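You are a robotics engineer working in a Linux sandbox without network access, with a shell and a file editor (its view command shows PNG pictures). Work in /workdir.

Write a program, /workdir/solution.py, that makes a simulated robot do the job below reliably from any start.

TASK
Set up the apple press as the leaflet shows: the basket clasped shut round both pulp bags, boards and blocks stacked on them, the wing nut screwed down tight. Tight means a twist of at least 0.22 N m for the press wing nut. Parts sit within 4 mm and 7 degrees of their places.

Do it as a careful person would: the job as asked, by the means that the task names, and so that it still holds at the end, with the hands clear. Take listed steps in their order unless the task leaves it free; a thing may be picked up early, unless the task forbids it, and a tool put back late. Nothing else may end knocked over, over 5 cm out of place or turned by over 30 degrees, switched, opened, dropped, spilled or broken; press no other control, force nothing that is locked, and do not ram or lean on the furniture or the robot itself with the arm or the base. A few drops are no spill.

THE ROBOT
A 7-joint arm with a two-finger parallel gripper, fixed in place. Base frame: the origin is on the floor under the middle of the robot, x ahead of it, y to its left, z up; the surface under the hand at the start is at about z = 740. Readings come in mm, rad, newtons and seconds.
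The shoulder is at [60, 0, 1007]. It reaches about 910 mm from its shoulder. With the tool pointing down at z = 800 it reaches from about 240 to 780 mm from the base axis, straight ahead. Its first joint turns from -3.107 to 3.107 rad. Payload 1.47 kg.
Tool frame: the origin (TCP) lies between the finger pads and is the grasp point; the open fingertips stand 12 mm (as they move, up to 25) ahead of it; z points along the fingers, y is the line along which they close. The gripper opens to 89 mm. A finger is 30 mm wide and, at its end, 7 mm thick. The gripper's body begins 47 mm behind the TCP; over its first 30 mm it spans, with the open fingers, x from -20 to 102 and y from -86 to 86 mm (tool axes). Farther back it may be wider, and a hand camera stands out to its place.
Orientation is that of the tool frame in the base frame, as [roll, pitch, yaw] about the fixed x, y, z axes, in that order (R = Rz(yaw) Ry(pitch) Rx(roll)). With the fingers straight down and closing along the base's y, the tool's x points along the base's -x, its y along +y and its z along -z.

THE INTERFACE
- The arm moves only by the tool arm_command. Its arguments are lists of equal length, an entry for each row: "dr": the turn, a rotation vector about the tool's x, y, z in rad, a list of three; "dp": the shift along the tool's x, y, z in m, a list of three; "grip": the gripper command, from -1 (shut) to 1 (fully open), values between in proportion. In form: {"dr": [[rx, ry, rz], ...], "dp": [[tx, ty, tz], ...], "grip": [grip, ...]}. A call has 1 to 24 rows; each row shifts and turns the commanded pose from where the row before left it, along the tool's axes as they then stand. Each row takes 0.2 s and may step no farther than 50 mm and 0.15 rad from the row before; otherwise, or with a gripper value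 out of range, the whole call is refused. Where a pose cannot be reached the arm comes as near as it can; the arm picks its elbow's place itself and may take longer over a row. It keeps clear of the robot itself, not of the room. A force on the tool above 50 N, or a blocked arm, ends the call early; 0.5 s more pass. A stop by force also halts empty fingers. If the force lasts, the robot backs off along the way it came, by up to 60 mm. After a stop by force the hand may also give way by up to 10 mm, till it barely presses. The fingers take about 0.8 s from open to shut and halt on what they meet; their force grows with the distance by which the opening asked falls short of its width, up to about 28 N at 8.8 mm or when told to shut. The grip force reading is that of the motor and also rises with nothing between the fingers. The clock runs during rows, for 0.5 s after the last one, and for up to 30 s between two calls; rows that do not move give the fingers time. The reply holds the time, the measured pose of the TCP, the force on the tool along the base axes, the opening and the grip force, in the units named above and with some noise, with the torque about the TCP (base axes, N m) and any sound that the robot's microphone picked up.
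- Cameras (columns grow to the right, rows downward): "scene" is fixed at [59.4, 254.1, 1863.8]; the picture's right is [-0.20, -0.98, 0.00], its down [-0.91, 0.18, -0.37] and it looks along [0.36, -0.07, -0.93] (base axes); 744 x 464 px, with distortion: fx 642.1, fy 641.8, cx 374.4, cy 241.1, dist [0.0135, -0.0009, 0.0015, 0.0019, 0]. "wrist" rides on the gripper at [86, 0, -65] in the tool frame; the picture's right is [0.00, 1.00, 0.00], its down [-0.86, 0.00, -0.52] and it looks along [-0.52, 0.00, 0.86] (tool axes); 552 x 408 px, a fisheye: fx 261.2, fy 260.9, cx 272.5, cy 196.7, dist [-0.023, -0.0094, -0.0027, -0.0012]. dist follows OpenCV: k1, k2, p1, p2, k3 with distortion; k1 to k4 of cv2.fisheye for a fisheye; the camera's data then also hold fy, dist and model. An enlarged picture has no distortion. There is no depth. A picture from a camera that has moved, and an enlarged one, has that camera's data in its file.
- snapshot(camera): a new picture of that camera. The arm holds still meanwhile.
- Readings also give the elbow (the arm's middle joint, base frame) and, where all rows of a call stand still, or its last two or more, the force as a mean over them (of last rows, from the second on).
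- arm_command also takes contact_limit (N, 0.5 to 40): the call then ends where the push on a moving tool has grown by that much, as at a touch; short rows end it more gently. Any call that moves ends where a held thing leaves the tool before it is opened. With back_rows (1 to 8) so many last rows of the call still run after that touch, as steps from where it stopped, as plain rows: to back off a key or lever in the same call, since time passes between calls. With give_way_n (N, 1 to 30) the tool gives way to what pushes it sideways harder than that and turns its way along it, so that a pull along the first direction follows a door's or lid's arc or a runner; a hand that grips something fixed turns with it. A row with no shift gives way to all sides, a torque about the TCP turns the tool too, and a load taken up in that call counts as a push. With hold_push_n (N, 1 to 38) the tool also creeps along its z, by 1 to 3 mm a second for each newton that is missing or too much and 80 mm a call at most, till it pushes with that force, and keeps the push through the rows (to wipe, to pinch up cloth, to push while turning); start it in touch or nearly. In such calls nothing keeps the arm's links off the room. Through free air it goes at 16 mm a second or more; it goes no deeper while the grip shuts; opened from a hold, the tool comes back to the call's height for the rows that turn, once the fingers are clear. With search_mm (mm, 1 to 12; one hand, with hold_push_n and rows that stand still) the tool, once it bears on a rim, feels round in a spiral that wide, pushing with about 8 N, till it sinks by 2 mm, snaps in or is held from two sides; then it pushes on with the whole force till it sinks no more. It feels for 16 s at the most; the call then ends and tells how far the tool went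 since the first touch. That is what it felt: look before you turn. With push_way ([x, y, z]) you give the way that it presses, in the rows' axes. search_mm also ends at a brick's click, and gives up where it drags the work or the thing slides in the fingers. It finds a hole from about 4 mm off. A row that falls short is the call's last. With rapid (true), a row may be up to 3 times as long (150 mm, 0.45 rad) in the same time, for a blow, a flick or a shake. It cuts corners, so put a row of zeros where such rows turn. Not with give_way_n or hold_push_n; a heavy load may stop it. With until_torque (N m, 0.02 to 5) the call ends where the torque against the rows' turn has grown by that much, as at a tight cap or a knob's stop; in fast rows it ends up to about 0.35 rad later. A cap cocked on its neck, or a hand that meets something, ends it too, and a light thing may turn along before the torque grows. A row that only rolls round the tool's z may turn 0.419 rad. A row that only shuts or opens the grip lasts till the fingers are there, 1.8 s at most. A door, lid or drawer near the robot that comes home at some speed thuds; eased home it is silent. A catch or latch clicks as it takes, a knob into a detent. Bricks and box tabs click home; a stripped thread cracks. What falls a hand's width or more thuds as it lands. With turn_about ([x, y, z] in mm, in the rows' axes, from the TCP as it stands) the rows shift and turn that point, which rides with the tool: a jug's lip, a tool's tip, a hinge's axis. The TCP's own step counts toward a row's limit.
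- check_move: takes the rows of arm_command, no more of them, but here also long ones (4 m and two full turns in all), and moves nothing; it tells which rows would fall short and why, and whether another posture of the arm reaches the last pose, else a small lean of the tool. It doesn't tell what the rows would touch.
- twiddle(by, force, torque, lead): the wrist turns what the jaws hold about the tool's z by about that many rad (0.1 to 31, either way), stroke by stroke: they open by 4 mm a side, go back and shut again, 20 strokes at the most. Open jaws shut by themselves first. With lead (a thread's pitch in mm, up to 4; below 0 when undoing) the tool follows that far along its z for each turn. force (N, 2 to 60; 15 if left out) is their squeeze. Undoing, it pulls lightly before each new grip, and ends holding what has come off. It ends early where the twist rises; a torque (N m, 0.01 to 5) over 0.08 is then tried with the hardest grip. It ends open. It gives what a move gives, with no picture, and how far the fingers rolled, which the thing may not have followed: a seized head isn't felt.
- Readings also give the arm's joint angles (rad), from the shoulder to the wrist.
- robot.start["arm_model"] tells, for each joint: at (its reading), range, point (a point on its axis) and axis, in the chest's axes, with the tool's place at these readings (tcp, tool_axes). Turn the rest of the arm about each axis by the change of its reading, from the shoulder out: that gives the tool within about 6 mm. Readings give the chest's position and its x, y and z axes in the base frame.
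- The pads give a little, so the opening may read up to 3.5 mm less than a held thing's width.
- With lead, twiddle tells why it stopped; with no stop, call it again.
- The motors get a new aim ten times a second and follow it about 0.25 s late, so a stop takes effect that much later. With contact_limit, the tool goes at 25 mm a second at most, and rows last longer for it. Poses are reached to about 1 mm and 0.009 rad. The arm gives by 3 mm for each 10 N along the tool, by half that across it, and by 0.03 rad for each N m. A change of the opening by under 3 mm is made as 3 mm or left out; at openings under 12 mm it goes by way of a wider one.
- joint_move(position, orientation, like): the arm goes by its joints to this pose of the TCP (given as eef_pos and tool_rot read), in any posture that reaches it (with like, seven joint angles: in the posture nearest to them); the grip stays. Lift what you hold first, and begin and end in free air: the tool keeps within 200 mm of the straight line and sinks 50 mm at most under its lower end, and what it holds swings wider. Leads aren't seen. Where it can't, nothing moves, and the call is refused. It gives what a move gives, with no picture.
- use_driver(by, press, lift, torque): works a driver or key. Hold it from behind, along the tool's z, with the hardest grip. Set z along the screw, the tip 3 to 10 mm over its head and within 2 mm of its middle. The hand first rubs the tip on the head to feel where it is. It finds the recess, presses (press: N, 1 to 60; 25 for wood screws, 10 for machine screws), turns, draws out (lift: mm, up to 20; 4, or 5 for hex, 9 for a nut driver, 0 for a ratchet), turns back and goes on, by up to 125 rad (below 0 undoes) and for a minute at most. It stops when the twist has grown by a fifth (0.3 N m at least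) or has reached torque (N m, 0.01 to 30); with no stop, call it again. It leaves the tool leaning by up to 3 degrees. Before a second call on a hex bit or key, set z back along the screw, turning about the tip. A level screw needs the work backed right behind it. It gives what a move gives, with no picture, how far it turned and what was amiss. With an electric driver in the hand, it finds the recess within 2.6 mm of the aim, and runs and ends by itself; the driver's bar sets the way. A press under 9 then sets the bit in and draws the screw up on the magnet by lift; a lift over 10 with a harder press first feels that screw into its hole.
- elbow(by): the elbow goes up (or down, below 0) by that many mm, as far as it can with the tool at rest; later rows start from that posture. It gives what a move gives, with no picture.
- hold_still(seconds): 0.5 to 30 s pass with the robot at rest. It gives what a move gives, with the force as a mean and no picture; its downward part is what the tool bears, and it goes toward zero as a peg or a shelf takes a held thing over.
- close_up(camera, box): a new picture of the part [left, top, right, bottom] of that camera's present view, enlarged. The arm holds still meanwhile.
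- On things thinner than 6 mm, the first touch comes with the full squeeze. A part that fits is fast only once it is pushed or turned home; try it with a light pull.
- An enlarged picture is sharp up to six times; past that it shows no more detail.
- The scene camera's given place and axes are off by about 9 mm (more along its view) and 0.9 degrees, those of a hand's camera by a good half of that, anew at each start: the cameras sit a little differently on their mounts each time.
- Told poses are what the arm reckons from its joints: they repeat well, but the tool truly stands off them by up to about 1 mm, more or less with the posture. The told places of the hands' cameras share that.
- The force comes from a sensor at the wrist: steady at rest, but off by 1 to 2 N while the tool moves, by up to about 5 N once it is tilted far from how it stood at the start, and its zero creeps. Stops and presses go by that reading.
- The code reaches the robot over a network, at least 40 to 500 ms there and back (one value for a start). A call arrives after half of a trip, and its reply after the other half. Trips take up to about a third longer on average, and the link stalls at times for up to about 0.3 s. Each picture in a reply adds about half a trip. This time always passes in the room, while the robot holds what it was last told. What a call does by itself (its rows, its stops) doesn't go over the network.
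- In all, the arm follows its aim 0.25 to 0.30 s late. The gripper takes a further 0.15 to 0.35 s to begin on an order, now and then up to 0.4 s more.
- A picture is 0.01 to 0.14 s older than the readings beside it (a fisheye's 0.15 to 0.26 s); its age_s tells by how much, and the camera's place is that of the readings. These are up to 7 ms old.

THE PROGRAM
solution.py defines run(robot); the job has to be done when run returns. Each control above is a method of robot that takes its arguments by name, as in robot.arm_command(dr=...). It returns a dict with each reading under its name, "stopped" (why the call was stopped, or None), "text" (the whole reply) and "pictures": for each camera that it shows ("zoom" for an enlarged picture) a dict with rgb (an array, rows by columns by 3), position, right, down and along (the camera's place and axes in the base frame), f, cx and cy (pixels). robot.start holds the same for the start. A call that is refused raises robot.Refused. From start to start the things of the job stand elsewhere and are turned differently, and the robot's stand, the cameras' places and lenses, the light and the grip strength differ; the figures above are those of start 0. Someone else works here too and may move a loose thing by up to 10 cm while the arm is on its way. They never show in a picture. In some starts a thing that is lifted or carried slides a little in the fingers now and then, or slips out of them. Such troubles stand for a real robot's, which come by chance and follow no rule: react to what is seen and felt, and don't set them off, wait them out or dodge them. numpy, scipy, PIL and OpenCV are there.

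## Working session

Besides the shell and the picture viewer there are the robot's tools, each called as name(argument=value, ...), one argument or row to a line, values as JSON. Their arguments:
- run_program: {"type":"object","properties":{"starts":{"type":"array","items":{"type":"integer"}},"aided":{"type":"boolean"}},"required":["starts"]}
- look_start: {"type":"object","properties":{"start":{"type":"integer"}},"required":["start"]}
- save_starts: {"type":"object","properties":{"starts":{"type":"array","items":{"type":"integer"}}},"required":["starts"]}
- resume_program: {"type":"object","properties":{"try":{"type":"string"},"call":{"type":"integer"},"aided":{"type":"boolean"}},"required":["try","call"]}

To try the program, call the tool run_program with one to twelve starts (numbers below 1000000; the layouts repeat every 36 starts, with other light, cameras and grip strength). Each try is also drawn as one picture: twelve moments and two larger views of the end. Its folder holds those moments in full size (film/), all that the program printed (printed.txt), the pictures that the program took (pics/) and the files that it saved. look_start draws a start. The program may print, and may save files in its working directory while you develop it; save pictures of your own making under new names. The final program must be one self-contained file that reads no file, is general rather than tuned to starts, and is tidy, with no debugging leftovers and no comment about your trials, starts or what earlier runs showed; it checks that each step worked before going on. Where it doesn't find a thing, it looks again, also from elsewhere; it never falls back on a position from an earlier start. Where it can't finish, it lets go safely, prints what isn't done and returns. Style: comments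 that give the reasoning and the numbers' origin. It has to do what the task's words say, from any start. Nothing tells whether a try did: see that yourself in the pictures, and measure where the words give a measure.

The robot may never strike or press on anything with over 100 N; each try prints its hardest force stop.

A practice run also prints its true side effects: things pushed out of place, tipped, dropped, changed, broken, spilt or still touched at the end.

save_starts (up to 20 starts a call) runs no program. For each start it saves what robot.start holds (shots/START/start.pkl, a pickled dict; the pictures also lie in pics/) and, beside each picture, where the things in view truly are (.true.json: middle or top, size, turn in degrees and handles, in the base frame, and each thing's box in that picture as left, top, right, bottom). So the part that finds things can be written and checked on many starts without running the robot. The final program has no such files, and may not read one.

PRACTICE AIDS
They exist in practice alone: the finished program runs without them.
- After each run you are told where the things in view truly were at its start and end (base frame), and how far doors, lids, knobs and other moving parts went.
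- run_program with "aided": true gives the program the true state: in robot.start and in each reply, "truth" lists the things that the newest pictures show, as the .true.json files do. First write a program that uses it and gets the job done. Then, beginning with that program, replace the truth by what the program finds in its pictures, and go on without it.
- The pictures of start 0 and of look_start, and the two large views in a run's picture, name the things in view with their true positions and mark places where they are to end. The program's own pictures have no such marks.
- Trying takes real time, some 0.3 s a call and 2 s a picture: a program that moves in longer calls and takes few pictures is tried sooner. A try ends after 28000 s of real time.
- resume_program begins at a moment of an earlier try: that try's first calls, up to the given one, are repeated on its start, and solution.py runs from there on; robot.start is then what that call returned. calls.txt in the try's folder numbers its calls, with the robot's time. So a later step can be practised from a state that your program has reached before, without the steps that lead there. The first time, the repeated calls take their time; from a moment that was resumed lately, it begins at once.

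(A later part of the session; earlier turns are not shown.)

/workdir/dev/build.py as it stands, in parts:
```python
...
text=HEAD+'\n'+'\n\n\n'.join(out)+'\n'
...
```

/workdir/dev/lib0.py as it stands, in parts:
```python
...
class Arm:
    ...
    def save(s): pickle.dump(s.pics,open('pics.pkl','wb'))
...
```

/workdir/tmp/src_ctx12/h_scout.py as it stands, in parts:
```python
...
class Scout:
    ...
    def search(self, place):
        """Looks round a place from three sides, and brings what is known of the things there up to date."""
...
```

```bash
cd /workdir && cat src/g_plan.py
```

```text
from f_find import *  # build: drop


# ---------------------------------------------------------------- grasps and ways

# T is the tool's pose in the part's frame; skew is how the part turns to the jaws as they close.
Grasp = collections.namedtuple("Grasp", "cost T width opening skew", defaults=[np.eye(4)])
Plan = collections.namedtuple("Plan", "cost grasp goal drop")

LET_GO = 6.0  # mm by which the jaws open to let go
LIFT = 30.0  # mm straight up after a grasp: a clasp stands 20 deep in its holder
# Spots by which a fingertip can drag the flat parts. Those of blocks and clasps lie on more than one face.
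TOPS = dict(plate=level(arc(32, n=16)[1:], 5), nut=level([(0, 0)], 24), clasp=level([(2.5, 0), (-2.5, 0)], 37),
            board=level([(-36, 19), (0, 19), (0, 42), (36, 19)], 14),
            block=np.array([(x, y, z) for x in (-32, 0, 32) for y, z in ((0, 20), (12, 10), (-12, 10), (0, 0))]))


def grasp(cost, tip, yaw, tilt, width, play):
    """A grasp in the part's frame, from where the middle of the fingertips is once they have closed."""
    R = pointing(yaw, tilt)
    return Grasp(cost, pose(tip - fingertip(width) * R[:, 2], R), width, min(width + 2 * play, FULL_GAP))


def corner_grasp(cost, corner, yaw, tilt, width, play):
    """A slanting grasp from where the middle of the pads' leading corner is, which is rounded by 4 mm."""
    return grasp(cost, corner + pointing(yaw, tilt) @ (-11 * np.sign(tilt), 0, 4), yaw, tilt, width, play)


def pad_below(x, z, tilt, top):
    """The x of a 1 mm grid of pad points that lie under top, for a fingertip at x, z tilted toward +x."""
    across, up = np.meshgrid(np.arange(-14.5, 15), np.arange(1.5, 38))
    low = z + across * np.sin(tilt) + up * np.cos(tilt) < top
    return (x + across * np.cos(tilt) - up * np.sin(tilt))[low]


@functools.cache
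def grasps(kind):
    """The ways to hold a part. They tilt only within the fingers' plane, and cost more the less pad bears."""
    top, found = HEIGHT[kind], []
    tilts = rad([0, 8, -8, 15, -15, 22, -22, 30, -30, 38, -38, 45, -45, 52, -52, 60, -60])
    for side, tilt in itertools.product((1, -1), tilts):
        yaw, lowest, toward = (1 - side) * np.pi / 2, 15 * abs(np.sin(tilt)), side * np.sign(tilt)
        if kind == "basket":
            # The inner pad bears with its two ends, which have to lie evenly about a gap between staves.
            touch = side * pad_below(0, top - 20, tilt, top)
            for off in rad([0, 20.4, -20.4, 40.8, -40.8]):
                tip = apply(flat(0, 0, 0, off), (-(touch.min() + touch.max()) / 2, 58, top - 20))
                found.append(grasp(2 * off ** 2, tip, yaw + off, tilt, 10, 8))
        elif kind in ("bag", "board"):
            # The inner finger has to pass beside the spindle, so the grip is off the middle.
            r, depths, enough = (52, (14, 19), 380) if kind == "bag" else (53.2, (6, 8, 10), 210)
            for x, depth in itertools.product((-34, -29, -25, -21, 0, 21, 25, 29, 34), depths):
                touch = pad_below(x, top - depth, side * tilt, top)
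                near = np.abs(touch).min()
                width = np.sqrt(r ** 2 - near ** 2) - 8
                weak = (near / 14) ** 2 + 6 * max(0, 1 - (np.abs(touch) < 48).sum() / enough)
                found.append(grasp(weak, (x, 8 + width / 2, top - depth), yaw, tilt, width, 7))
        elif kind == "block":
            for x, height in itertools.product((-30, -26, 0, 26, 30), (8, 11, 13)):
                found.append(grasp((x / 40) ** 2 + height / 12, (x, 0, max(height, lowest + 2)), yaw, tilt, 24, 7))
        elif kind == "clasp":
            # Best by its edges, so that the camera sees both prongs. A corner grasp also takes it where it lies.
            if abs(tilt) < rad(25):
                found += [grasp((1 - depth / 10) * 3, (0, 0, top - depth), yaw, tilt, 20, 7) for depth in (10, 9, 7)]
                found.append(grasp(2.5, (0, 0, top - 9 + lowest), yaw + np.pi / 2, tilt, 5, 7))
            else:
                found.append(corner_grasp(3, (-2.5 * toward, 0, 38), yaw, tilt, 20, 7))
        elif kind == "plate" and abs(tilt) < rad(35) and side > 0:
            found += [grasp(4 * tilt ** 2, (0, 0, 6.5 + lowest), rad(a), tilt, 27.6, 7) for a in range(0, 360, 30)]
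        elif kind == "nut" and abs(tilt) < rad(35):
            found.append(grasp(4 * tilt ** 2, (0, 0, max(7, lowest + 2)), yaw, tilt, 31, 7))
    return found


@functools.cache
def fetching_grasps(kind):
    """More ways to hold a part, good enough to fetch it from the end of the arm's reach or to roll it upright."""
    found = list(grasps(kind))
    middling = [g for g in found
                if kind in ("bag", "board", "block") and abs(apply(g.T, fingertip(g.width) * UP)[0]) < 1]
    for g, yaw, roll in itertools.product(middling, rad([0, 15, -15, 30, -30]), rad([0, 8, -8])):
        skew = nudged(np.eye(4), apply(g.T, fingertip(g.width) * UP), np.zeros(3), (roll, 0, yaw))
        opening = min(g.opening + 60 * abs(yaw) + 30 * abs(roll), FULL_GAP)
        if (yaw or roll) and clearance(hand(round(opening)), skew @ g.T, [(SHAPE[kind], np.eye(4))], 4) > 3.5:
            found.append(Grasp(g.cost + 6 * yaw ** 2 + 60 * roll ** 2, g.T, g.width, opening, skew))
    if kind == "block":
        # By its ends and aslant, so that a quarter turn in the fingers' plane rolls it over.
        slants = rad([35, 45, 55, 125, 135, 145])
        for yaw, tilt in itertools.product(rad([90, -90]), np.r_[slants, -slants]):
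            found.append(grasp(4, SHAPE[kind].middle - 3 * pointing(yaw, tilt)[:, 2], yaw, tilt, 84, 7))
        # By its broad faces, where it lies on its side.
        for g, roll in itertools.product(grasps(kind), (np.pi / 2, -np.pi / 2)):
            found.append(Grasp(g.cost + 4, nudged(g.T, SHAPE[kind].middle, np.zeros(3), (roll, 0, 0)), 20, 34))
    return found


def presses(thing, spots):
    """Ways to set the shut fingertips' lower corner, rounded by 4 mm, on the highest of some spots of a part."""
    spots = apply(thing.T, spots)
    found = [grasp(0, spot + 4 * UP + pointing(yaw, tilt) @ (11 * np.sign(tilt), 0, 4), yaw, tilt, 0, 0)
             for spot in spots[spots[:, 2] > spots[:, 2].max() - 1]
             for yaw in rad(np.arange(0, 360, 30)) for tilt in rad([24, -24, 32, -32, 40, -40, 48])]
    return [g._replace(T=inv(thing.T) @ g.T) for g in found]


def room_to_lift(shape, T, obstacles, limit):
    """The least gap between a part and the obstacles as it rises from T past the pan's bowl, up to limit."""
    return min(clearance(shape, shifted(T, up * UP), obstacles, limit) for up in (0, 15, 30, 45))


def fits(gap, T, obstacles):
    """Whether the hand at T keeps 2 mm clear, which is about what arm and camera err by together."""
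    return clearance(hand(round(gap)), T, obstacles, 2) >= 2


def drop_for(g, goal, fixed, most):
    """How far above its goal a part has to be let go for the opening hand to fit, or None."""
    def clear(drop):
        return all(fits(gap, shifted(goal @ g.T, drop * UP), fixed) for gap in (g.width, g.width + LET_GO))

    if clear(0):
        return 0.0
    if not clear(most):
        return None
    low, high = 0.0, most
    while high - low > 1:
        low, high = (low, (low + high) / 2) if clear((low + high) / 2) else ((low + high) / 2, high)
    return high


class Planner:
    """Finds grasps and ways among obstacles, given as (shape, pose) pairs, that the arm can follow."""

    def __init__(self, reach, table, obstacles):
        self.reach, self.table, self.obstacles = reach, table, obstacles
        # A map of heights in 5 mm cells, with everything grown sideways by two cells.
        top = np.full((520, 520), table, np.float32)
        for shape, T in obstacles:
            points = apply(T, shape.skin)
            np.maximum.at(top, self._cells(points), points[:, 2])
        self.top = cv2.dilate(top, cv2.getStructuringElement(cv2.MORPH_ELLIPSE, (5, 5)))

    @staticmethod
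    def _cells(points):
        cells = (points[..., :2] / 5 + 260).astype(int).clip(0, 519)
        return cells[..., 0], cells[..., 1]

    def headroom(self, T, body):
        """How far the points of body, in the frame T, are above whatever lies under them."""
        points = apply(T, body)
        return (points[:, 2] - self.top[self._cells(points)]).min()

    def _rise(self, T, body, margin, height):
        """How far T has to rise for body to be margin over all obstacles and height over the table."""
        return max(margin - self.headroom(T, body), self.table + height - apply(T, body)[:, 2].min())

    def _room(self, T, body):
        """The true gap between the points of body and the obstacles, up to 8 mm."""
        return min((shape.distance(apply(inv(U) @ T, body), 8) for shape, U in self.obstacles), default=8)

    def _reaches(self, way):
        """Whether the arm can follow the poses. Where a joint has to rush, the wrist may flip into another posture."""
        if any(self.reach.slack(T) <= 8 for T in way):
            return False
        last = self.reach.joints(way[0], 0.02)
        for before, T in zip(way[:1] + way, way):
            joints = self.reach.joints(T, 0.02)
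            # Away from that, no joint turns by more than 0.3 rad in a step of 25 mm.
            if joints is None or np.abs(joints - last).max() > 0.4 * max(1, norm(T - before) / 25):
                return False
            last = joints
        return True

    def perch(self, T, gap, height):
        """A pose near T with the hand clear of all and that high over the table, drawn in till it is in reach."""
        body, bearing = hand(round(gap)).skin, self.reach.bearing(T[:3, 3])
        for inward in range(0, 300, 10):
            U = shifted(T, -inward * np.array([np.cos(bearing), np.sin(bearing), 0]))
            U = shifted(U, max(0, self._rise(U, body, 25, height)) * UP)
            if self.reach.comfortable(U):
                return U
        return None

    def _strain(self, T, gap, leeway):
        """A cost for holding the tool at T, or None if that or the pose leeway from it is out of reach."""
        if T[2, 2] > -0.47 or abs(T[2, 1]) > 0.45 or apply(T, hand(round(gap)).corners)[:, 2].min() < self.table - 1:
            return None
        joints = self.reach.joints(T)
        if joints is None or self.reach.joints(shifted(T, leeway)) is None:
            return None
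        # A hand that leans back from its camera sees the work from above, which is better. It also
        # costs to stretch the arm, to straighten the wrist and to turn it near its end.
        tilt = heading(T)[1]
        return (tilt ** 2 * (1 if tilt > 0 else 3) + max(0, 40 - self.reach.slack(T)) / 15
                + max(0, 0.3 - abs(joints[5])) * 6 + max(0, abs(joints[6]) - 2.4) * 2)

    def plan(self, thing, choice, goals, leeway, fixed, most_drop):
        """The best Plan to take a thing by a grasp of the choice and lower it to one of the goals, or None.

        It must also be able to hover leeway off the goal, among the fixed obstacles there.
        """
        best, options = None, []
        for g in choice:
            take = thing.T @ g.skew @ g.T
            strain = self._strain(take, g.width, LIFT * UP)
            if strain is not None:
                options.append((g.cost + strain, g, take))
        for cost, g, take in sorted(options, key=lambda option: option[0]):
            if best and cost >= best.cost:
                break
            room = min(clearance(hand(round(gap)), shifted(take, up * UP), self.obstacles, 12)
                       for gap, up in ((g.width, 0), (g.opening, 0), (g.opening, 20), (g.opening, 45)))
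            for goal in goals if room > 2.5 else ():
                strain = self._strain(goal @ g.T, g.width, leeway)
                if strain is None or best and cost + 12 / room + strain >= best.cost + 1:
                    continue
                drop = drop_for(g, goal, fixed, most_drop)
                hovers = (shifted(goal @ g.T, share * leeway) for share in (0.5, 1))
                if drop is not None and all(fits(g.width, T, fixed) for T in hovers):
                    total = cost + 12 / room - 1 + strain + 0.08 * drop
                    if best is None or total < best.cost:
                        best = Plan(total, g, goal, drop)
        return best

    def route(self, start, end, body, margin, height):
        """Poses about 20 mm apart from start to end, as low and short as can be, or None.

        The points of body keep margin over all obstacles and height over the table, except on leaving
        and arriving. Low ways keep a fall short if a part slips out.
        """
        for first in itertools.islice(self._exits(start, body, margin, height), 3):
            for last in itertools.islice(self._exits(end, body, margin, height), 3):
                way = self._arch(first, last, body, margin, height)
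                if way:
                    return [first, *way, last, end]
        return None

    def _exits(self, T, body, margin, height):
        """High enough poses that a free, straight line joins to T: right above it or, where a stand
        overhangs or the arm is at full stretch, more and more aslant."""
        room = self._room(T, body) - 0.5
        for aside in [(0, 0), *(spot for r in (40, 80, 130, 190, 260) for spot in arc(r, n=12)[1:])]:
            U = shifted(T, (*aside, 0))
            U = shifted(U, max(0, self._rise(U, body, margin, height)) * UP)
            line = [between(T, U, share) for share in np.linspace(1, 0, int(norm(U - T) / 8) + 1, endpoint=False)]
            if self._reaches(line[::4]) and all(self._room(V, body) >= min(room, 7 if any(aside) else 1) for V in line):
                yield U

    def _arch(self, start, end, body, margin, height):
        """The best of some ways with one bend between two poses that are high enough, or None."""
        joints = [self.reach.joints(T, 0.02) for T in (start, end)]
        # The wrist cannot turn round and round, so its angles at both ends tell which way to turn.
        change = joints[1] - joints[0]
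        spin = change[0] - change[6] + wrap(heading(end)[0] - heading(start)[0] - change[0] + change[6])
        unspun = flat(0, 0, 0, -spin) @ end
        first, last = start[:2, 3], end[:2, 3]
        bends = [(first + last) / 2]
        if norm(last - first) > 100:
            bends += [*arc(90, n=6, at=first)[1:], *arc(130, n=10, at=last)[1:], *arc(220, n=10, at=last)[1:]]
        ways = []
        for bend in bends:
            legs = norm(bend - first), norm(last - bend)
            count = int(max(sum(legs) / 20, abs(spin) / 0.12, norm(turn_of(inv(start) @ unspun)) / 0.12)) + 1
            way = []
            for share in np.linspace(0, 1, count + 1):
                T = flat(0, 0, 0, share * spin) @ between(start, unspun, share)
                T[:2, 3] = [np.interp(share * sum(legs), np.cumsum([0, *legs]), xs) for xs in zip(first, bend, last)]
                way.append(shifted(T, self._rise(T, body, margin, height) * UP))
            # Rising a step early and sinking a step late clears what lies between two poses.
            heights = np.array([T[2, 3] for T in way])
            heights = np.pad(heights, 1, "edge")[np.arange(count + 1)[:, None] + (0, 1, 2)].max(1)
            heights[[0, -1]] = np.maximum(heights[[0, -1]], (start[2, 3], end[2, 3]))
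            for T, z in zip(way, heights):
                T[2, 3] = z
            length = sum(legs) + np.abs(np.diff([start[2, 3], *heights, end[2, 3]])).sum() / 2
            ways.append((length * (heights.mean() - min(start[2, 3], end[2, 3]) + 120), way))
        return next((way for _, way in sorted(ways, key=lambda entry: entry[0]) if self._reaches(way)), None)
```

```bash
cd /workdir && cat src/h_scout.py; cat dev/wrapper.py
```

```text
from g_plan import *  # build: drop


# ---------------------------------------------------------------- knowing where things are

ALOFT = 280.0  # a height over the table that clears the spindle (215 mm) and the stands (264 mm)


def rolled(kind, T, turn):
    """The pose of a part that has rolled over from T, by a turn in its own frame, and rests as low as before."""
    shape = SHAPE[kind]
    U = T @ nudged(np.eye(4), shape.middle, np.zeros(3), turn)
    return shifted(U, (apply(T, shape.corners)[:, 2].min() - apply(U, shape.corners)[:, 2].min()) * UP)


class Unfinished(Exception):
    """The job cannot go on."""


class Blocked(Unfinished):
    """The arm has no way to where it should go; with another grasp it may have."""


class Lost(Exception):
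    """A thing is not where it was thought to be."""

    def __init__(self, thing):
        self.thing = thing


class Scout:
    """Keeps track of the stands, the loose parts, and the press with the parts that already sit in it."""

    def __init__(self, robot):
        self.arm = Arm(robot)
        self.eyes, self.reach = Eyes(robot, self.arm), self.arm.reach
        self.table, self.home, self.ground, self.field = TABLE, None, None, None
        self.stands, self.loose, self.press = [], [], []
        # How each kind of part may rest on the table; a clasp cannot stand without its holder.
        self.rests = {kind: [np.eye(4)] for kind in COUNTS}
        self.rests["clasp"] = [rolled("clasp", np.eye(4), (0, np.pi / 2, 0))]

    @property
    def pan(self):
        return self.press[0]

    def others(self, but=None):
        return [other for other in self.stands + self.loose + self.press if other is not but]

    def planner(self, but=None):
        return Planner(self.reach, self.table, [other.bulk for other in self.others(but)])

    def solids(self, but=None):
        """All things as (shape, pose) pairs, with the pan as the hollow thing that it is."""
        return [(other.shape, other.T) if other is self.pan else other.bulk for other in self.others(but)]

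    def travel(self, T, height=ALOFT):
        """Brings the empty hand to T, at least that high over the table on the way."""
        way = self.planner().route(self.arm.aim, T, hand(round(self.arm.gap)).skin, 25, height)
        if way is None or self.arm.go(*way, step=45, turn=0.14, rest=2):
            raise Blocked("the hand found no free way")

    def outlook(self, bearing, r, tilt):
        """A pose 360 mm over the table, well above the stands, with the camera on the far side."""
        return pose((*self.reach.shoulder[:2] + r * np.array([np.cos(bearing), np.sin(bearing)]), TABLE + 360),
                    pointing(bearing, tilt))

    def unwind(self):
        """Puts the arm back into the posture that all plans assume. In rows it lets its shoulder wind round."""
        if abs(self.arm.joints[2]) > 1:
            # The hand may sink by 50 mm and swing its camera down, which still clears spindle and stands.
            T = shifted(self.outlook(np.clip(self.reach.bearing(self.arm.T[:3, 3]), 0, 0.8), 470, 0.3), 60 * UP)
            with contextlib.suppress(Blocked):
                self.travel(T, 380)
            if self.arm.T[2, 3] > self.table + 370:
                self.arm.swing(T)
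            LOG("unwound", self.arm.joints)  # build: drop

    def sweep(self, bearings):
        """Fisheye views by turns of the near and the far part of the table."""
        views = []
        self.arm.jaws(FULL_GAP)
        for bearing, (r, tilt) in zip(rad(bearings), itertools.cycle([(350, 0.55), (510, 0.8)])):
            self.travel(self.outlook(bearing, r, tilt))
            views.append(self.eyes.look())
        return views

    def circle(self, place, sides):
        """Brings the camera to face a place from each of the sides that is in reach, pausing at each."""
        planner = self.planner()
        for side in sides:
            yaw = self.reach.bearing(place) + side
            poses = [self.eyes.facing(place, yaw, tilt, 360) for tilt in (0, 0.15, 0.3, 0.45)]
            T = planner.perch(next((T for T in poses if self.reach.slack(T) > 20), poses[-1]), self.arm.gap, ALOFT)
            if T is not None:
                self.travel(T)
                yield

    def lookout(self, thing, yaw, tilt):
        """A pose 300 mm from a loose part, with that heading unless a stand or the press would hide it from there."""
        planner, options = self.planner(), []
        for turned, tilted in itertools.product((yaw, self.reach.bearing(thing.middle)), (tilt, 0.3, 0.55, 0.8)):
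            T = planner.perch(self.eyes.facing(thing.middle, turned, tilted, 300), self.arm.gap, 235)
            if T is not None:
                hidden = sum(other.hides((T @ self.eyes.mount)[:3, 3], thing) for other in self.stands + self.press)
                options.append((round(hidden, 1), T))
        if not options:
            raise Unfinished(f"no view of the {thing.kind} is in reach")
        return min(options, key=lambda option: option[0])[1]

    def chart(self, views):
        """A Chart of the views; the first one also finds the table's outline."""
        if self.ground is None:
            spots = np.array([view.T[:2, 3] for view in views])
            chart = Chart(views, self.table, spots.min(0) - 430, spots.max(0) + 430)
            self.ground = chart.low, chart.high, chart.table_top()
        low, high, top = self.ground
        chart = Chart(views, self.table, low, high)
        chart.region = top.copy()
        return chart

    def move_press(self, T):
        change = T @ inv(self.pan.T)
        for part in self.press:
            part.T = change @ part.T

    def feel_spindle(self):
        """Corrects the pan's height by a light touch on the spindle's top; returns whether it was there."""
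        above = apply(self.pan.T, (SPINDLE_TOP + fingertip(0) + 15) * UP)
        self.arm.jaws(0)
        self.travel(pose(above, pointing(self.reach.bearing(above))), SPINDLE_TOP + 10)
        touched = self.arm.move(-25 * UP, step=1.5, contact_limit=3)
        if touched:
            self.move_press(shifted(self.pan.T, (self.arm.T[2, 3] - above[2] + 15) * UP))
        self.arm.move(60 * UP)
        self.arm.jaws(FULL_GAP)
        return touched

    def measure_pan(self):
        """Views the pan from four sides, which at first also calibrates the camera; returns whether it matched."""
        shape = self.pan.shape
        views = [self.eyes.zoom(apply(self.pan.T, shape.corners))
                 for _ in self.circle(apply(self.pan.T, 70 * UP), (-2.3, -0.8, 0.8, 2.3))]
        if self.home is None:
            T, fit = self.eyes.calibrate_on_pan(views, self.pan.T, fine=False)
            self.move_press(T)
            if len(views) < 3 or fit.support < 0.35 or not self.feel_spindle():
                return False
            T = self.eyes.calibrate_on_pan(views, self.pan.T, fine=False)[0]
            T, fit = self.eyes.calibrate_on_pan(views, turn_of_keys(views, T), fine=True)
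        else:
            inside = [part.bulk for part in self.press[1:]]
            T = settle(views, shape, self.pan.T, inside, twist=0.1)[0]
            T, fit = settle(views, shape, T if inside else turn_of_keys(views, T), inside, slide=1, twist=1)
        self.move_press(T)
        # If it has been moved between two of the views, only some of them match.
        inside = [part.bulk for part in self.press[1:]]
        return all(settle([view], shape, T, inside, 1, 0.1)[1].support > 0.3 for view in views)

    def learn_pan(self, views):
        """Finds and measures the pan, and sweeps the table anew where that fails; returns the last wide views."""
        for _ in range(3):
            chart = self.chart(views)
            places = [pan.T for pan in pick_out(chart, [("pan", 1, [np.eye(4)])], self.stands)]
            # A filled pan shows too little of its red to be picked out, but still more than anything else.
            for T in places or chart.candidates("pan", np.eye(4), 1, least=0.12):
                self.press = self.press or [Thing("pan", T)]
                self.move_press(shifted(self.pan.T, (T - self.pan.T)[:3, 3] * (1, 1, 0)))
                if self.measure_pan():
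                    self.home, self.table = self.pan.T, self.pan.T[2, 3]
                    return [self.eyes.frame(view) for view in views]
            views = self.sweep(np.linspace(86, -34, 8))
        raise Unfinished("the pan was not found")

    def gather(self, views, kinds=tuple(COUNTS), least=0.8):
        """Adds the missing parts of some kinds that the views show."""
        chart = self.chart(views)
        chart.leave_out(self.press, self.stands)
        known = collections.Counter(thing.kind for thing in self.others())
        known["clasp"] += 2 * (not known["holder"])
        wanted = [(kind, COUNTS[kind] - known[kind], self.rests[kind]) for kind in kinds if COUNTS[kind] > known[kind]]
        found = pick_out(chart, wanted, self.others(), least)
        self.loose += found
        for holder in (thing for thing in found if thing.kind == "holder"):
            self.loose += [Thing("clasp", holder.T @ flat(x, 0, 4), holder) for x in (-25, 25)]

    def survey(self):
        self.eyes.calibrate_on_fingers()
        # The arm starts with its elbow aside and its camera toward itself; all plans assume the elbow up.
        outlooks = [self.outlook(bearing, r, 0.3) for r in (470, 540, 400) for bearing in (0, 0.4, -0.4)]
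        if not any(self.arm.swing(T) for T in outlooks):
            raise Unfinished("the arm could not raise its elbow")
        views = self.sweep(np.linspace(-42, 94, 9))
        self.eyes.bare = table_colour(views)
        views = self.learn_pan([self.eyes.frame(view) for view in views])
        self.stands = find_stands(self.chart(views), views[1::2])
        self.gather(views)
        self.field = np.array([thing.middle[:2] for thing in self.loose + self.press], np.float32)

    def forget(self, thing):
        self.loose = [other for other in self.loose if thing not in (other, other.holder)]

    def search(self, place):
        """Looks round a place from three sides, and brings what is known of the things there up to date."""
        place = np.r_[place[:2], self.table + 30]
        self.arm.jaws(FULL_GAP)
        views = [self.eyes.look() for _ in self.circle(place, (-1.2, 0, 1.2))]
        if self.pan_gone(views):
            views = self.learn_pan(views)
        for thing in [thing for thing in self.loose if not thing.holder and norm(thing.middle - place) < 170]:
            if rate(thing, views, self.others(thing), slide=2, twist=2) < 0.8:
                self.forget(thing)
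        self.gather(views)

    def sight(self, thing, view, slide):
        """Measures a loose part, or the holder that it stands in."""
        seen = thing.holder or thing
        before, screens = seen.T, [other.bulk for other in self.others(seen)]
        starts = [before] + [rolled("block", before, (np.pi / 2, 0, 0))] * (len(self.rests[seen.kind]) > 1)
        seen.T, fit = max((settle([view], seen.shape, T, screens, slide, slide, widely=True) for T in starts),
                          key=lambda entry: entry[1].support)
        LOG("sight", seen.kind, seen.middle, seen.middle - apply(before, seen.shape.middle), f"{contrast(seen, [view], self.others(seen)):.2f} {fit.support:.2f}"); TRUE(self, seen, view)  # build: drop
        for rider in self.loose:
            if rider.holder is seen:
                rider.T = seen.T @ inv(before) @ rider.T
        # Colours shift in the hand's own shade, most of all that of steel, so well matching edges are proof enough.
        unseen = (fit.support < (0.25 if seen.kind == "clasp" else 0.45)
                  and contrast(seen, [view], self.others(seen)) + 0.7 * fit.support < 0.85)
        if unseen or lean_of(inv(before) @ seen.T) > 1:
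            raise Lost(seen)

    def inland(self, spots):
        """How far spots on the table are from its edge."""
        low, _, top = self.ground
        depth = cv2.distanceTransform(np.pad(top, 1).astype(np.uint8), cv2.DIST_L2, 5) * CELL
        return depth[tuple(((spots - low) / CELL + 1).astype(int).clip(0, np.array(depth.shape) - 1).T)]

    def free_spots(self, thing):
        """Places on the table in easy reach, the roomy ones near a thing first."""
        spots = np.mgrid[-200:700:25, -650:651:25].reshape(2, -1).T.astype(float)
        spots = spots[(self.inland(spots) > 70) & (np.abs(norm(spots - self.reach.shoulder[:2], axis=1) - 480) < 140)]
        taken = np.concatenate([apply(other.T, other.bulk[0].skin)[:, :2] for other in self.others(thing)])
        room = KDTree(taken).query(spots)[0] - norm((thing.shape.corners - thing.shape.middle)[:, :2], axis=1).max()
        # A wall can look like more table, so it is safest to stay where the parts lay at first.
        field = cv2.convexHull(self.field)
        beyond = np.array([max(0, -cv2.pointPolygonTest(field, spot, True)) for spot in spots.tolist()])
        order = np.argsort(norm(spots - thing.middle[:2], axis=1) - 6 * np.minimum(room, 60) + 10 * beyond)
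        return spots[order[room[order] > 15]]

    def fit_press(self, views, screens, kinds):
        """Fits the pan and the parts in it as one body; returns the pan's pose and the Fit.

        Its height and turn were measured from four sides and only a little is left to them, while the
        arm's own error shifts it by a millimetre or so from one posture to the next.
        """
        start = shifted(self.home, (self.pan.T - self.home)[:3, 3] * (1, 1, 0))

        def moved(x):
            return shifted(start, x[:3]) @ flat(0, 0, 0, x[3])

        terms = [term(view, part.shape, lambda x, U=inv(self.pan.T) @ part.T: moved(x) @ U,
                      screens + [(other.shape, other.T) for other in self.press if other is not part])
                 for view in views for part in self.press if part.kind in kinds]
        fit = Fit(terms, [1.5, 1.5, 0.5, 0.002], 5)
        LOG("  press", moved(fit.x)[:3, 3], fit.x * (1, 1, 1, 57), f"{fit.support:.2f} n{fit.count:.0f}")  # build: drop
        return moved(fit.x), fit

    def pan_gone(self, views):
        """Whether the views show enough of the pan's place to tell that it is not there."""
        fit = self.fit_press(views, [other.bulk for other in self.loose + self.stands], ["pan"])[1]
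        return fit.count > 150 and fit.support < 0.25

    def find_press(self, views, thing, kinds):
        """Moves the press to where pictures show it, which also show a part that is being put in."""
        T, fit = self.fit_press(views, [(thing.shape, thing.T)], kinds)
        if fit.support < 0.2:
            raise Lost(self.pan)
        self.move_press(T)
import sys,traceback,os; sys.path[:0]=['/workdir/src','/workdir/dev']
import i_job, probe
def run(robot):
    try:
        r=open('/workdir/dev/resume.txt').read().split()
        if r:
            job=probe.restore(probe.Spy(robot),r[0],int(r[1])); i_job.Job.survey=lambda s:None; i_job.Job.__init__=lambda s,robot:s.__dict__.update(job.__dict__)
        i_job.run(probe.Spy(robot))
    except Exception as e: i_job.LOG(traceback.format_exc()); print('FAILED',repr(e))
```

```bash
cd /workdir && python - <<'E'
from PIL import Image, ImageDraw
import glob,re
fs=sorted(glob.glob('runs/052_start27/pics/*.png'))
sel=[f for f in fs if 245<=int(re.search(r'(\d+)_',f.split('/')[-1]).group(1))<=420]
print([f.split('/')[-1] for f in sel])
E
sed -n 150,204p runs/052_start27/calls.txt | awk '{printf "%s:%s:%s ", $1,$2,substr($4,1,3)} NR%12==0{print ""}'; cat dev/t24.py
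```

```text
['247_zoom.png', '257_zoom.png', '259_zoom.png', '264_wrist.png', '266_zoom.png', '271_wrist.png', '273_wrist.png', '276_wrist.png', '280_zoom.png', '281_zoom.png', '283_zoom.png', '284_zoom.png', '286_zoom.png', '287_zoom.png', '289_zoom.png', '294_wrist.png', '296_zoom.png', '300_zoom.png', '308_wrist.png', '311_wrist.png', '313_wrist.png', '317_zoom.png', '318_zoom.png', '320_zoom.png', '321_zoom.png', '323_zoom.png', '324_zoom.png', '326_zoom.png', '331_wrist.png', '333_zoom.png', '339_wrist.png', '341_wrist.png', '343_wrist.png', '347_zoom.png', '348_zoom.png', '350_zoom.png', '351_zoom.png', '353_zoom.png', '354_zoom.png', '356_zoom.png', '361_wrist.png', '363_zoom.png', '367_zoom.png', '378_wrist.png', '380_wrist.png', '382_wrist.png', '383_zoom.png', '385_zoom.png', '386_zoom.png', '388_zoom.png', '389_zoom.png', '391_zoom.png', '392_zoom.png', '394_zoom.png', '399_wrist.png', '401_zoom.png', '405_zoom.png', '416_wrist.png', '418_wrist.png', '420_wrist.png']
150:423.1:arm 151:425.3:arm 152:427.1:arm 153:427.3:clo 154:430.0:arm 155:430.2:clo 156:433.2:arm 157:439.8:arm 158:441.4:arm 159:441.6:sna 160:445.8:arm 161:446.0:clo 
162:447.6:arm 163:450.2:arm 164:452.0:arm 165:453.8:arm 166:458.3:arm 167:458.6:clo 168:461.5:arm 169:461.7:clo 170:465.4:arm 171:465.6:clo 172:468.0:arm 173:473.6:arm 
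174:475.2:arm 175:477.0:arm 176:478.8:arm 177:479.0:clo 178:481.8:arm 179:482.1:clo 180:513.2:arm 181:520.3:arm 182:522.1:arm 183:522.3:sna 184:526.2:arm 185:526.4:clo 
186:528.1:arm 187:530.7:arm 188:532.7:arm 189:533.0:clo 190:535.7:arm 191:542.5:arm 192:542.7:clo 193:546.2:arm 194:546.5:clo 195:550.5:arm 196:550.7:clo 197:553.2:arm 
198:556.4:arm 199:562.1:arm 200:563.6:arm 201:565.1:arm 202:566.6:arm 203:568.4:arm 204:568.7:clo """offline planning over layouts, from the truth"""
from dv import *
import i_job,probe
from i_job import *
from tr import truth_of,parts_of,holder_of
quiet()
ST={0:[(677,456,-86),(872,-110,90)],2:[(872,-261,90),(709,267,-89)],8:[(873,-161,90),(706,366,-89)],1:[(800,575,135),(260,861,-48)],5:[(802,505,135),(320,739,-46)]}
def make(s,seed=0):
    job=probe.restore(None,'031_start5',40); parts=parts_of(truth_of(s)); job.table=740
    job.reach=Reach(pickle.load(open(f'/workdir/shots/{s}/start.pkl','rb')))
    pan=[T for k,T in parts if k=='pan'][0]; b=np.degrees(job.reach.bearing(pan[:3,3]))
    st=ST.get(s) or (ST[5] if b>35 else ST[8] if b>8 else ST[2])
    job.stands=[Thing('stand',flat(x,y,740,rad(a))) for x,y,a in st]
    job.loose=[Thing(k,T) for k,T in parts if k not in('pan',)]+[Thing('holder',T) for _,T in holder_of(parts)]
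    r=np.random.default_rng(seed+100*s)
    for _ in range(200 if seed else 0):
        P=shifted(pan,(*(r.normal(size=2)*55),0))@flat(0,0,0,r.uniform(-3,3)*(seed%2))
        if norm((P-pan)[:2,3])<100 and clearance(SHAPE['pan'],P,[(t.shape,t.T) for t in job.loose+job.stands])>3: pan=P; break
    job.press=[Thing('pan',pan)]; job.steps=[(k,list(x)) for k,x in STEPS]; job.mishaps=0
    return job
if __name__=='__main__':
  for s in map(int,sys.argv[2:]):
    job=make(s,int(sys.argv[1])); out=[]
    for kind,seats in job.steps:
        while seats:
            things=[t for t in job.loose if t.kind==kind]
            if not things: out.append(kind+'?'); th=Thing(kind,np.eye(4)); plans=[]
            else:
                th=min(things,key=lambda t:norm(t.middle-job.pan.middle)); plans=[(p,k) for k,seat in enumerate(seats) if (p:=job.plan(th,seat))]
                if not plans:
                    ok=0
                    for spot in job.free_spots(th)[::6][:1]:
                        keep=job.stands; m=th.shape.middle
                        for yaw in rad(np.arange(0,360,60)):
                            th.T=flat(450,-300 if job.pan.T[1,3]>-100 else 300,740,yaw)@flat(-m[0],-m[1],0); lo=job.loose; job.loose=[th]; ok+=any(job.plan(th,seat) for seat in seats); job.loose=lo
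                    out.append(f'{kind}:FETCH({ok}/6)')
            if plans:
                p,k=min(plans,key=lambda e:e[0].cost); th.T=p.goal
                if p.cost>(4 if kind=='bag' else 2.2): out.append(f'{kind}:{p.cost:.1f}'+('f' if p.grasp.width==5 else ''))
            else: k=0; th.T=job.pan.T@seats[0]
            del seats[k]; job.forget(th); job.press.append(th)
    print(s,*out,flush=True)
```

```bash
cd /workdir && cat > dev/sheet.py <<'E'
import sys,glob
from PIL import Image, ImageDraw
run=sys.argv[1]; ns=sys.argv[2:]; W=320; cols=4
im=Image.new('RGB',(W*cols,W*((len(ns)+cols-1)//cols)))
for i,n in enumerate(ns):
    f=glob.glob(f'/workdir/runs/{run}/pics/{int(n):03d}_*.png')[0]; p=Image.open(f).convert('RGB'); p.thumbnail((W,W)); ImageDraw.Draw(p).text((3,3),n,fill='yellow'); im.paste(p,(W*(i%cols),W*(i//cols)))
im.save('/workdir/tmp/a.png')
E
python dev/sheet.py 052_start27 247 264 266 271 294 296 300 308 331 333 361 363 367 399 401 405
```

```text
(no output)
```

View /workdir/tmp/a.png

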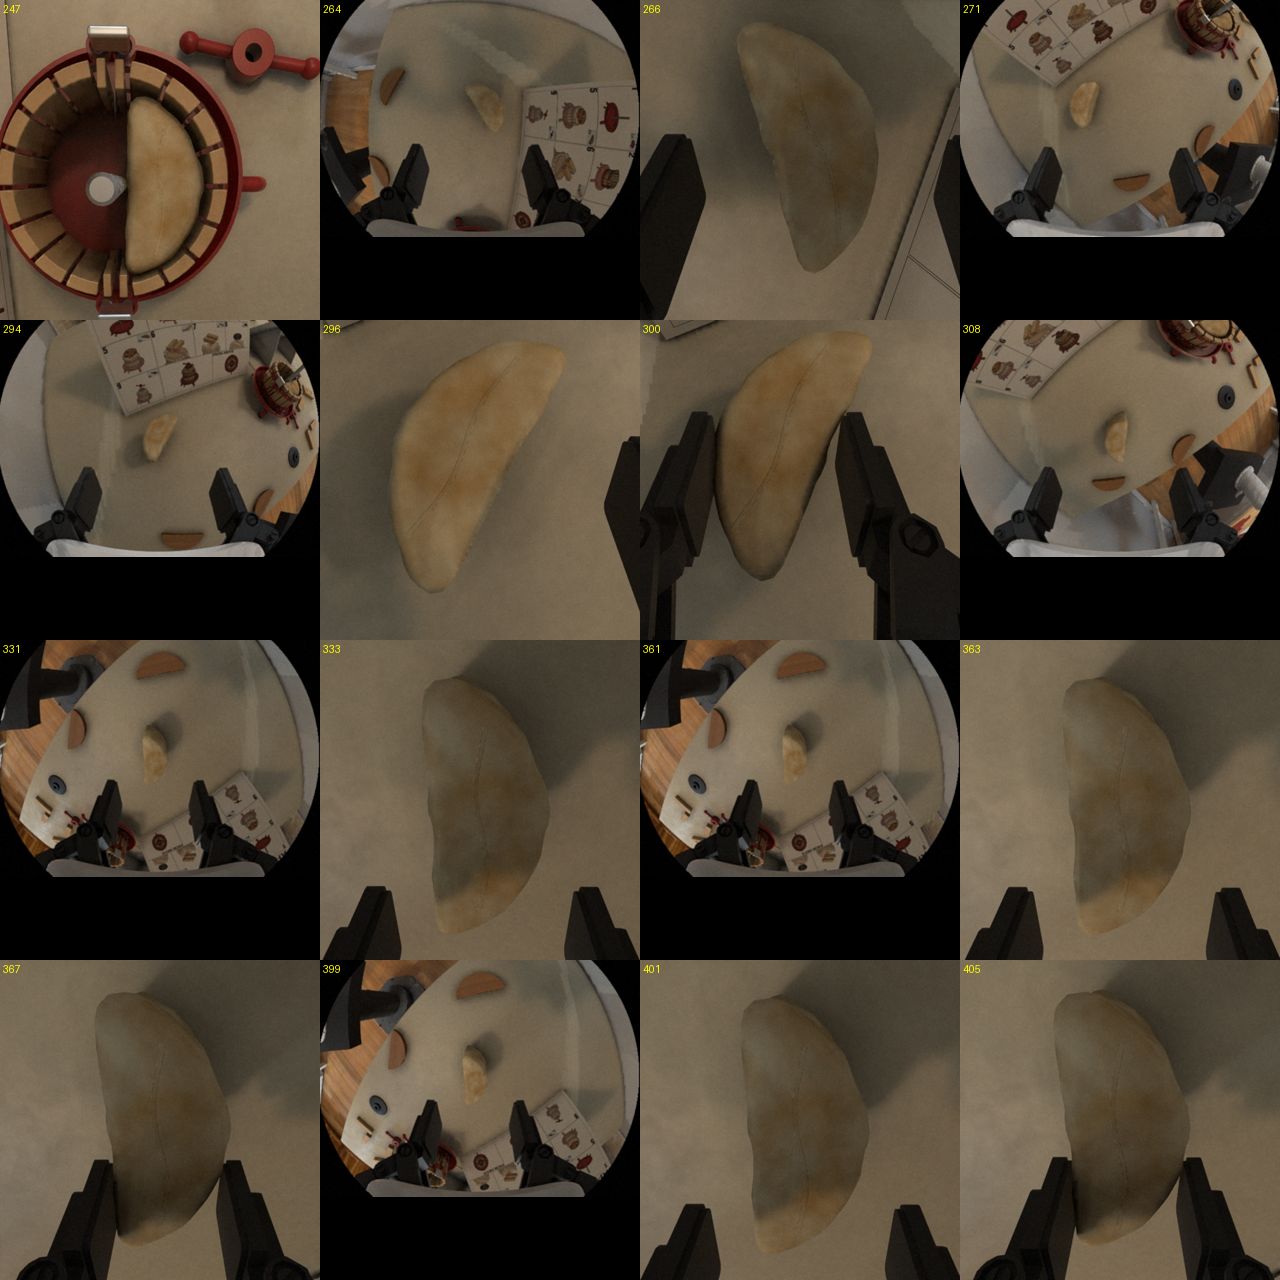

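```bash
cd /workdir && cat dev/t32.py dev/dv.py; sed -n 1,147p src/d_arm.py; cat runs/052_start27/pics/367_zoom.json
```

```text
"""t32.py RUN.. : redo pan search and gather on the survey sweep"""
from dv import *
import i_job,probe,ov,glob,re
from i_job import *
quiet()
for run in sys.argv[1:]:
    P=stream(run); F=ov.fits(run)
    ck=min(int(re.findall(r'ck(\d+)',f)[0]) for f in glob.glob(f'/workdir/runs/{run}/ck*.pkl'))
    job=probe.restore(None,run,ck); first=min(F)
    fish=[n for n in range(1,first) if P[n].get('model')=='fisheye']
    # last run of >=8 consecutive fisheye pictures
    groups=[list(g) for _,g in itertools.groupby(enumerate(fish),lambda e:e[1]-e[0])]
    ns=[n for _,n in [g for g in groups if len(g)>=8][-1]]
    views=[ov.view_of(run,n,P,F)[0] for n in ns]
    old=job.loose; job.loose=[]
    t=time.time(); pans=pick_out(job.chart(views),[("pan",1,[np.eye(4)])],[])
    job.gather(views)
    miss=[(a.kind,a.middle[:2].round()) for a in old if not any(b.kind==a.kind and norm(a.middle-b.middle)<6 for b in job.loose)]
    new=[(a.kind,a.middle[:2].round()) for a in job.loose if not any(b.kind==a.kind and norm(a.middle-b.middle)<6 for b in old)]
    print(run,'pan',[((p.T-job.pan.T)[:2,3].round(),np.round(p.why,2)) for p in pans],len(old),len(job.loose),'missing',miss,'new',new,'min rate',min(round(a.why[0]+.7*a.why[1],2) for a in job.loose if a.kind!='clasp'),f'{time.time()-t:.0f}s',flush=True)
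import sys; sys.path[:0]=['/workdir/src','/workdir/dev','/workdir']
import pickle, numpy as np, cv2, time
np.set_printoptions(suppress=True,linewidth=200,precision=2)
from f_find import *
from mont import mont
def load(run):
    out=[]
    for p in pickle.load(open(f'/workdir/runs/{run}/pics.pkl','rb')):
        v=View(p); v.pic=p; v.tag=p['tag']; out.append(v)
    return out
def bright(rgb,g=.65): return np.clip((rgb/255.)**g*280,0,255).astype(np.uint8)
def draw(view,shape,T,screens=(),up=1,img=None,col=None):
    if img is None: img=cv2.resize(bright(view.rgb),None,fx=up,fy=up,interpolation=cv2.INTER_CUBIC)
    e=Edges(view,shape,T,screens,1.5)
    if len(e.points):
        ok=(e.strength*np.exp(-0.5*(e.offset/np.maximum(.5*e.scale,1)[:,None])**2)).max(1)>.3
        for (u,v),o in zip((e.pixels+.5)*up-.5,ok):
            cv2.circle(img,(int(round(u*4)),int(round(v*4))),3,col or ((0,255,0) if o else (0,120,255)),-1,cv2.LINE_AA,2)
    return img
def shapefit(terms,build,par,free,widths=(1.5,1,.7,.5,.4)):
    """terms: (view, shapename, posefn(par), extra) ; build(name,par,extra)->Shape ; free: names. shape params start with 's'"""
    from scipy.spatial import cKDTree
    par=dict(par)
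    for width in widths:
        cache={}; Js=[];rs=[];ws=[]
        for v,name,pf,extra in terms:
            key=(name,extra)
            if key not in cache:
                m=build(name,par,extra); D={}
                for k in free:
                    if k.startswith('s'+name+'_'):
                        m2=build(name,{**par,k:par[k]+.01},extra)
                        F=lambda m:np.c_[m.points,10*np.abs(m.along),10*m.owner]
                        j=cKDTree(F(m2)).query(F(m))[1]; d=m2.points[j]-m.points; d-=(d*m2.along[j]).sum(1)[:,None]*m2.along[j]; d[norm(d,axis=1)>.06]=0; D[k]=d
                cache[key]=m,D,cKDTree(m.points)
            m,D,tree=cache[key]; T=pf(par); e=Edges(v,m,T,(),3*width)
            if not len(e.points): continue
            i=tree.query(e.points)[1]; off,q=e.nearest(width); J=np.zeros((len(off),len(free)))
            for c,k in enumerate(free):
                if k in D: J[:,c]=((v.pixels(apply(T,e.points+D[k][i]))-e.pixels)*e.across).sum(1)*100
                elif k[0]!='s':
                    T2=pf({**par,k:par[k]+.01})
                    if not np.array_equal(T2,T): J[:,c]=e.shifts(T2)*100
            Js.append(J/e.scale[:,None]); rs.append(off/e.scale); ws.append(e.weight*q)
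        J,r,w=map(np.concatenate,(Js,rs,ws)); d=np.zeros(len(free))
        for it in range(6):
            rr=r-J@d; W=w/(1+(rr/width)**2)**2; d=np.linalg.solve(J.T@(J*W[:,None])+.5*np.eye(len(d)),J.T@(W*r))
        for c,k in enumerate(free): par[k]+=d[c]
    print('median miss',np.median(np.abs(rr[w>.3])).round(3))
    return par
def pr(par,pre): print({k.split('_')[-1]:round(float(v),2) for k,v in par.items() if k.startswith(pre)})
def survey_of(s):
    par=pickle.load(open('/workdir/tmp/par.pkl','rb')); x=np.array([par[f'c{s}_{i}'] for i in range(6)])+[0,0,1.4,0,0,0]
    V=load(f'008_start{s}')
    for v in V: v.T=v.told@pose(x[:3],x[3:]*.005)
    return V,pickle.load(open(f'/workdir/runs/008_start{s}/truth.pkl','rb'))
import a_geometry,e_eyes,f_find
e_eyes.KEEP=lambda *a:None
def stream(run):
    out=[]
    with open(f'/workdir/runs/{run}/pics.pks','rb') as f:
        while True:
            try: out.append(pickle.load(f))
            except EOFError: return out
class Fake:
    """replays pictures in order"""
    def __init__(s,run):
        s.pics=stream(run); s.k=1; st=int(run.split('start')[1]); s.start=pickle.load(open(f'/workdir/shots/{st%36}/start.pkl','rb')); s.start['pictures']['wrist']=s.pics[0]
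        s.reach=Reach(s.start); s.T=pose(s.start['eef_pos'],Rotation.from_euler('xyz',s.start['tool_rot']).as_matrix()); s.gap=88.7; s.T=s.pics[0].get('arm',s.T); s.mount=inv(s.T)@View(s.pics[0]).told
    def jaws(s,g): s.gap=s.pics[s.k]['gap']; return s.gap
    def snapshot(s,**k): s.gap=s.pics[s.k]['gap']; s.k+=1; p=s.pics[s.k-1]; s.T=p.get('arm',View(p).told@inv(s.mount)); return {'pictures':{'wrist':p,'zoom':p}}
    close_up=snapshot
def eyes_of(run):
    f=Fake(run); e=Eyes(f,f); e.calibrate_on_fingers(); return e
def quiet(keep=None):
    for m in sys.modules.values():
        if getattr(m,'__file__',None) and '/workdir/src' in m.__file__: m.LOG=keep or (lambda *a:None)
from b_parts import *  # build: drop
from c_vision import *  # build: drop


# ---------------------------------------------------------------- the arm

FULL_GAP = 88.8


def pointing(yaw, tilt=0.0):
    """A tool orientation with the camera's side toward yaw and the fingers tilted that way from straight down."""
    return (pose(turn=(0, 0, yaw)) @ pose(turn=(np.pi, 0, 0)) @ pose(turn=(0, tilt, 0)))[:3, :3]


def heading(T):
    """The yaw and tilt of a tool pose."""
    yaw = np.arctan2(T[0, 1], -T[1, 1])
    return yaw, np.arctan2(T[:2, 2] @ (np.cos(yaw), np.sin(yaw)), -T[2, 2])


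class Reach:
    """Inverse kinematics from the robot's own description of its joints."""

    def __init__(self, start):
        model = start["arm_model"]
        chest = pose(start["chest position"], np.array(start["chest axes"]).T)
        self.at, self.range = np.array(model["at"]), np.array(model["range"])
        self.point, self.axis = apply(chest, model["point"]), np.array(model["axis"]) @ chest[:3, :3].T
        self.axis /= norm(self.axis, axis=1)[:, None]
        self.tool = chest @ pose(model["tcp"], Rotation.from_matrix(np.array(model["tool_axes"]).T).as_matrix())
        self.shoulder = self.point[0]

    def bearing(self, place):
        return np.arctan2(place[1] - self.shoulder[1], place[0] - self.shoulder[0])

    def _forward(self, joints):
        T, axes, points = np.eye(4), [], []
        turns = Rotation.from_rotvec(self.axis * (joints - self.at)[:, None]).as_matrix()
        for point, axis, turn in zip(self.point, self.axis, turns):
            axes.append(T[:3, :3] @ axis)
            points.append(apply(T, point))
            T = T @ pose(point - turn @ point, turn)
        T = T @ self.tool
        # Places are scaled by 300 mm, the arm's link length, to weigh as much as turns.
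        return T, np.r_[np.cross(axes, T[:3, 3] - np.array(points)).T / 300, np.array(axes).T]

    def slack(self, T):
        """How much of the arm's length is left: the wrist lies 247 mm behind the TCP and 76 mm aside,
        and upper arm and forearm stretch to 649 mm."""
        way = T[:3, 3] - 247 * T[:3, 2] - self.shoulder
        ahead = way @ T[:3, 2]
        return 649 - np.hypot(ahead, norm(way - ahead * T[:3, 2]) - 76)

    def joints(self, T, margin=0.12):
        """The elbow-up posture that reaches T with every joint that far inside its range, or None."""
        if self.slack(T) < 8:
            return None
        bearing = self.bearing(T[:3, 3] - 247 * T[:3, 2])
        joints = np.array([bearing, 0.2, 0, 1.7, 0, 1.4, wrap(bearing - heading(T)[0])])
        for _ in range(40):
            now, slopes = self._forward(joints)
            miss = np.r_[(T[:3, 3] - now[:3, 3]) / 300, turn_of(T @ inv(now))]
            if norm(miss) < 0.002:
                inside = (joints > self.range[:, 0] + margin) & (joints < self.range[:, 1] - margin)
                return joints if inside.all() else None
            # Leaving the upper arm's roll at 0 keeps the elbow straight above the line to the wrist.
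            slopes[:, 2] = 0
            step = slopes.T @ np.linalg.solve(slopes @ slopes.T + 1e-3 * np.eye(6), miss)
            joints += step * min(1, 0.5 / np.abs(step).max())
        return None

    def comfortable(self, T):
        """Whether T is in reach with a little to spare."""
        return self.slack(T) > 12 and self.joints(T, 0.05) is not None


class Arm:
    """Moves the tool to poses in the base frame and keeps the latest readings.

    Rows count from the commanded pose, while the joints land on steps of about 1 mm and 0.009 rad.
    So the commanded pose is kept as aim; counting from the measured one would add two such errors.
    """

    def __init__(self, robot):
        self.robot, self.reach = robot, Reach(robot.start)
        self.grip = 1.0
        self._read(robot.start)
        self.aim = self.T

    def _read(self, reply):
        self.T = pose(reply["eef_pos"], Rotation.from_euler("xyz", reply["tool_rot"]).as_matrix())
        self.gap, self.joints = reply["finger_gap"], np.array(reply["joint angles"])
        self.force, self.torque = np.array(reply.get("mean force", reply["ft_force"])), np.array(reply["ft_torque"])
        # A row that falls short ends its call too, and later rows would count from the wrong pose.
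        self.stopped = reply["stopped"] or next((key for key in reply if key.startswith("out of reach")), None)
        LOG("   ", reply["time"], self.T[:3, 3], "F", self.force, "T", self.torque * 100, "gap", self.gap, "q3,7", self.joints[[2, 6]], (self.stopped or "")[:80], {k: v for k, v in reply.items() if k not in KNOWN and not k.startswith("stopped")} or "")  # build: drop
        return self.stopped

    def _arrived(self, aim):
        """Keeps aim as the commanded pose, unless the tool was stopped or has been led elsewhere."""
        off = inv(aim) @ self.T
        astray = norm(off[:3, 3]) > 2 or norm(turn_of(off)) > 0.02
        self.aim = self.T if self.stopped or astray else aim

    def rows(self, moves, **options):
        """Runs rows, each a pose relative to the one before; returns why they were stopped, or None."""
        for k in range(0, len(moves), 24):
            some = moves[k:k + 24]
            self._read(self.robot.arm_command(dr=[turn_of(move).tolist() for move in some],
                                              dp=[(move[:3, 3] / 1000).tolist() for move in some],
                                              grip=[self.grip] * len(some), **options))
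            self._arrived(functools.reduce(np.matmul, some, self.aim))
            if self.stopped:
                break
        return self.stopped

    def go(self, *goals, step=30.0, turn=0.12, rest=1, **options):
        """Goes straight through the poses, at most step mm and turn rad a row, then rests for some rows."""
        path = [self.aim]
        for goal in goals:
            here = path[-1]
            count = int(max(norm(goal[:3, 3] - here[:3, 3]) / step, norm(turn_of(inv(here) @ goal)) / turn)) + 1
            path += [between(here, goal, (k + 1) / count) for k in range(count)]
        return self.rows([inv(a) @ b for a, b in zip(path, path[1:])] + [np.eye(4)] * rest, **options)

    def move(self, by, **options):
        return self.go(shifted(self.aim, by), **options)

    def jaws(self, gap):
        """Opens to gap mm; 0 grips with full force. Returns the opening reached."""
        self.grip = float(np.clip(2 * gap / FULL_GAP - 1, -1, 1))
        self.rows([np.eye(4)] * 3)
        return self.gap

    def swing(self, T):
        """Goes by the joints to T in the elbow-up posture; returns whether it could."""
        joints = self.reach.joints(T, 0.02)
        if joints is None:
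            return False
        angles = Rotation.from_matrix(T[:3, :3]).as_euler("xyz").tolist()
        try:
            self._read(self.robot.joint_move(position=T[:3, 3].tolist(), orientation=angles, like=joints.tolist()))
        except self.robot.Refused as refusal:  # build: plain
            LOG("refused", refusal)  # build: drop
            return False
        self._arrived(T)
        return not self.stopped
{"position": [153.0, 599.9, 915.1], "right": [-0.0533, 0.9986, 0.0012], "down": [0.9196, 0.0485, 0.3898], "along": [0.3891, 0.0218, -0.921], "f": 483.1, "cx": 297.6, "cy": 265.4, "age_s": 0.244}
```

save_starts(
  starts=[27],
)

```text
shots/27: start.pkl, pics/000_scene.true.json, pics/000_wrist.true.json
```

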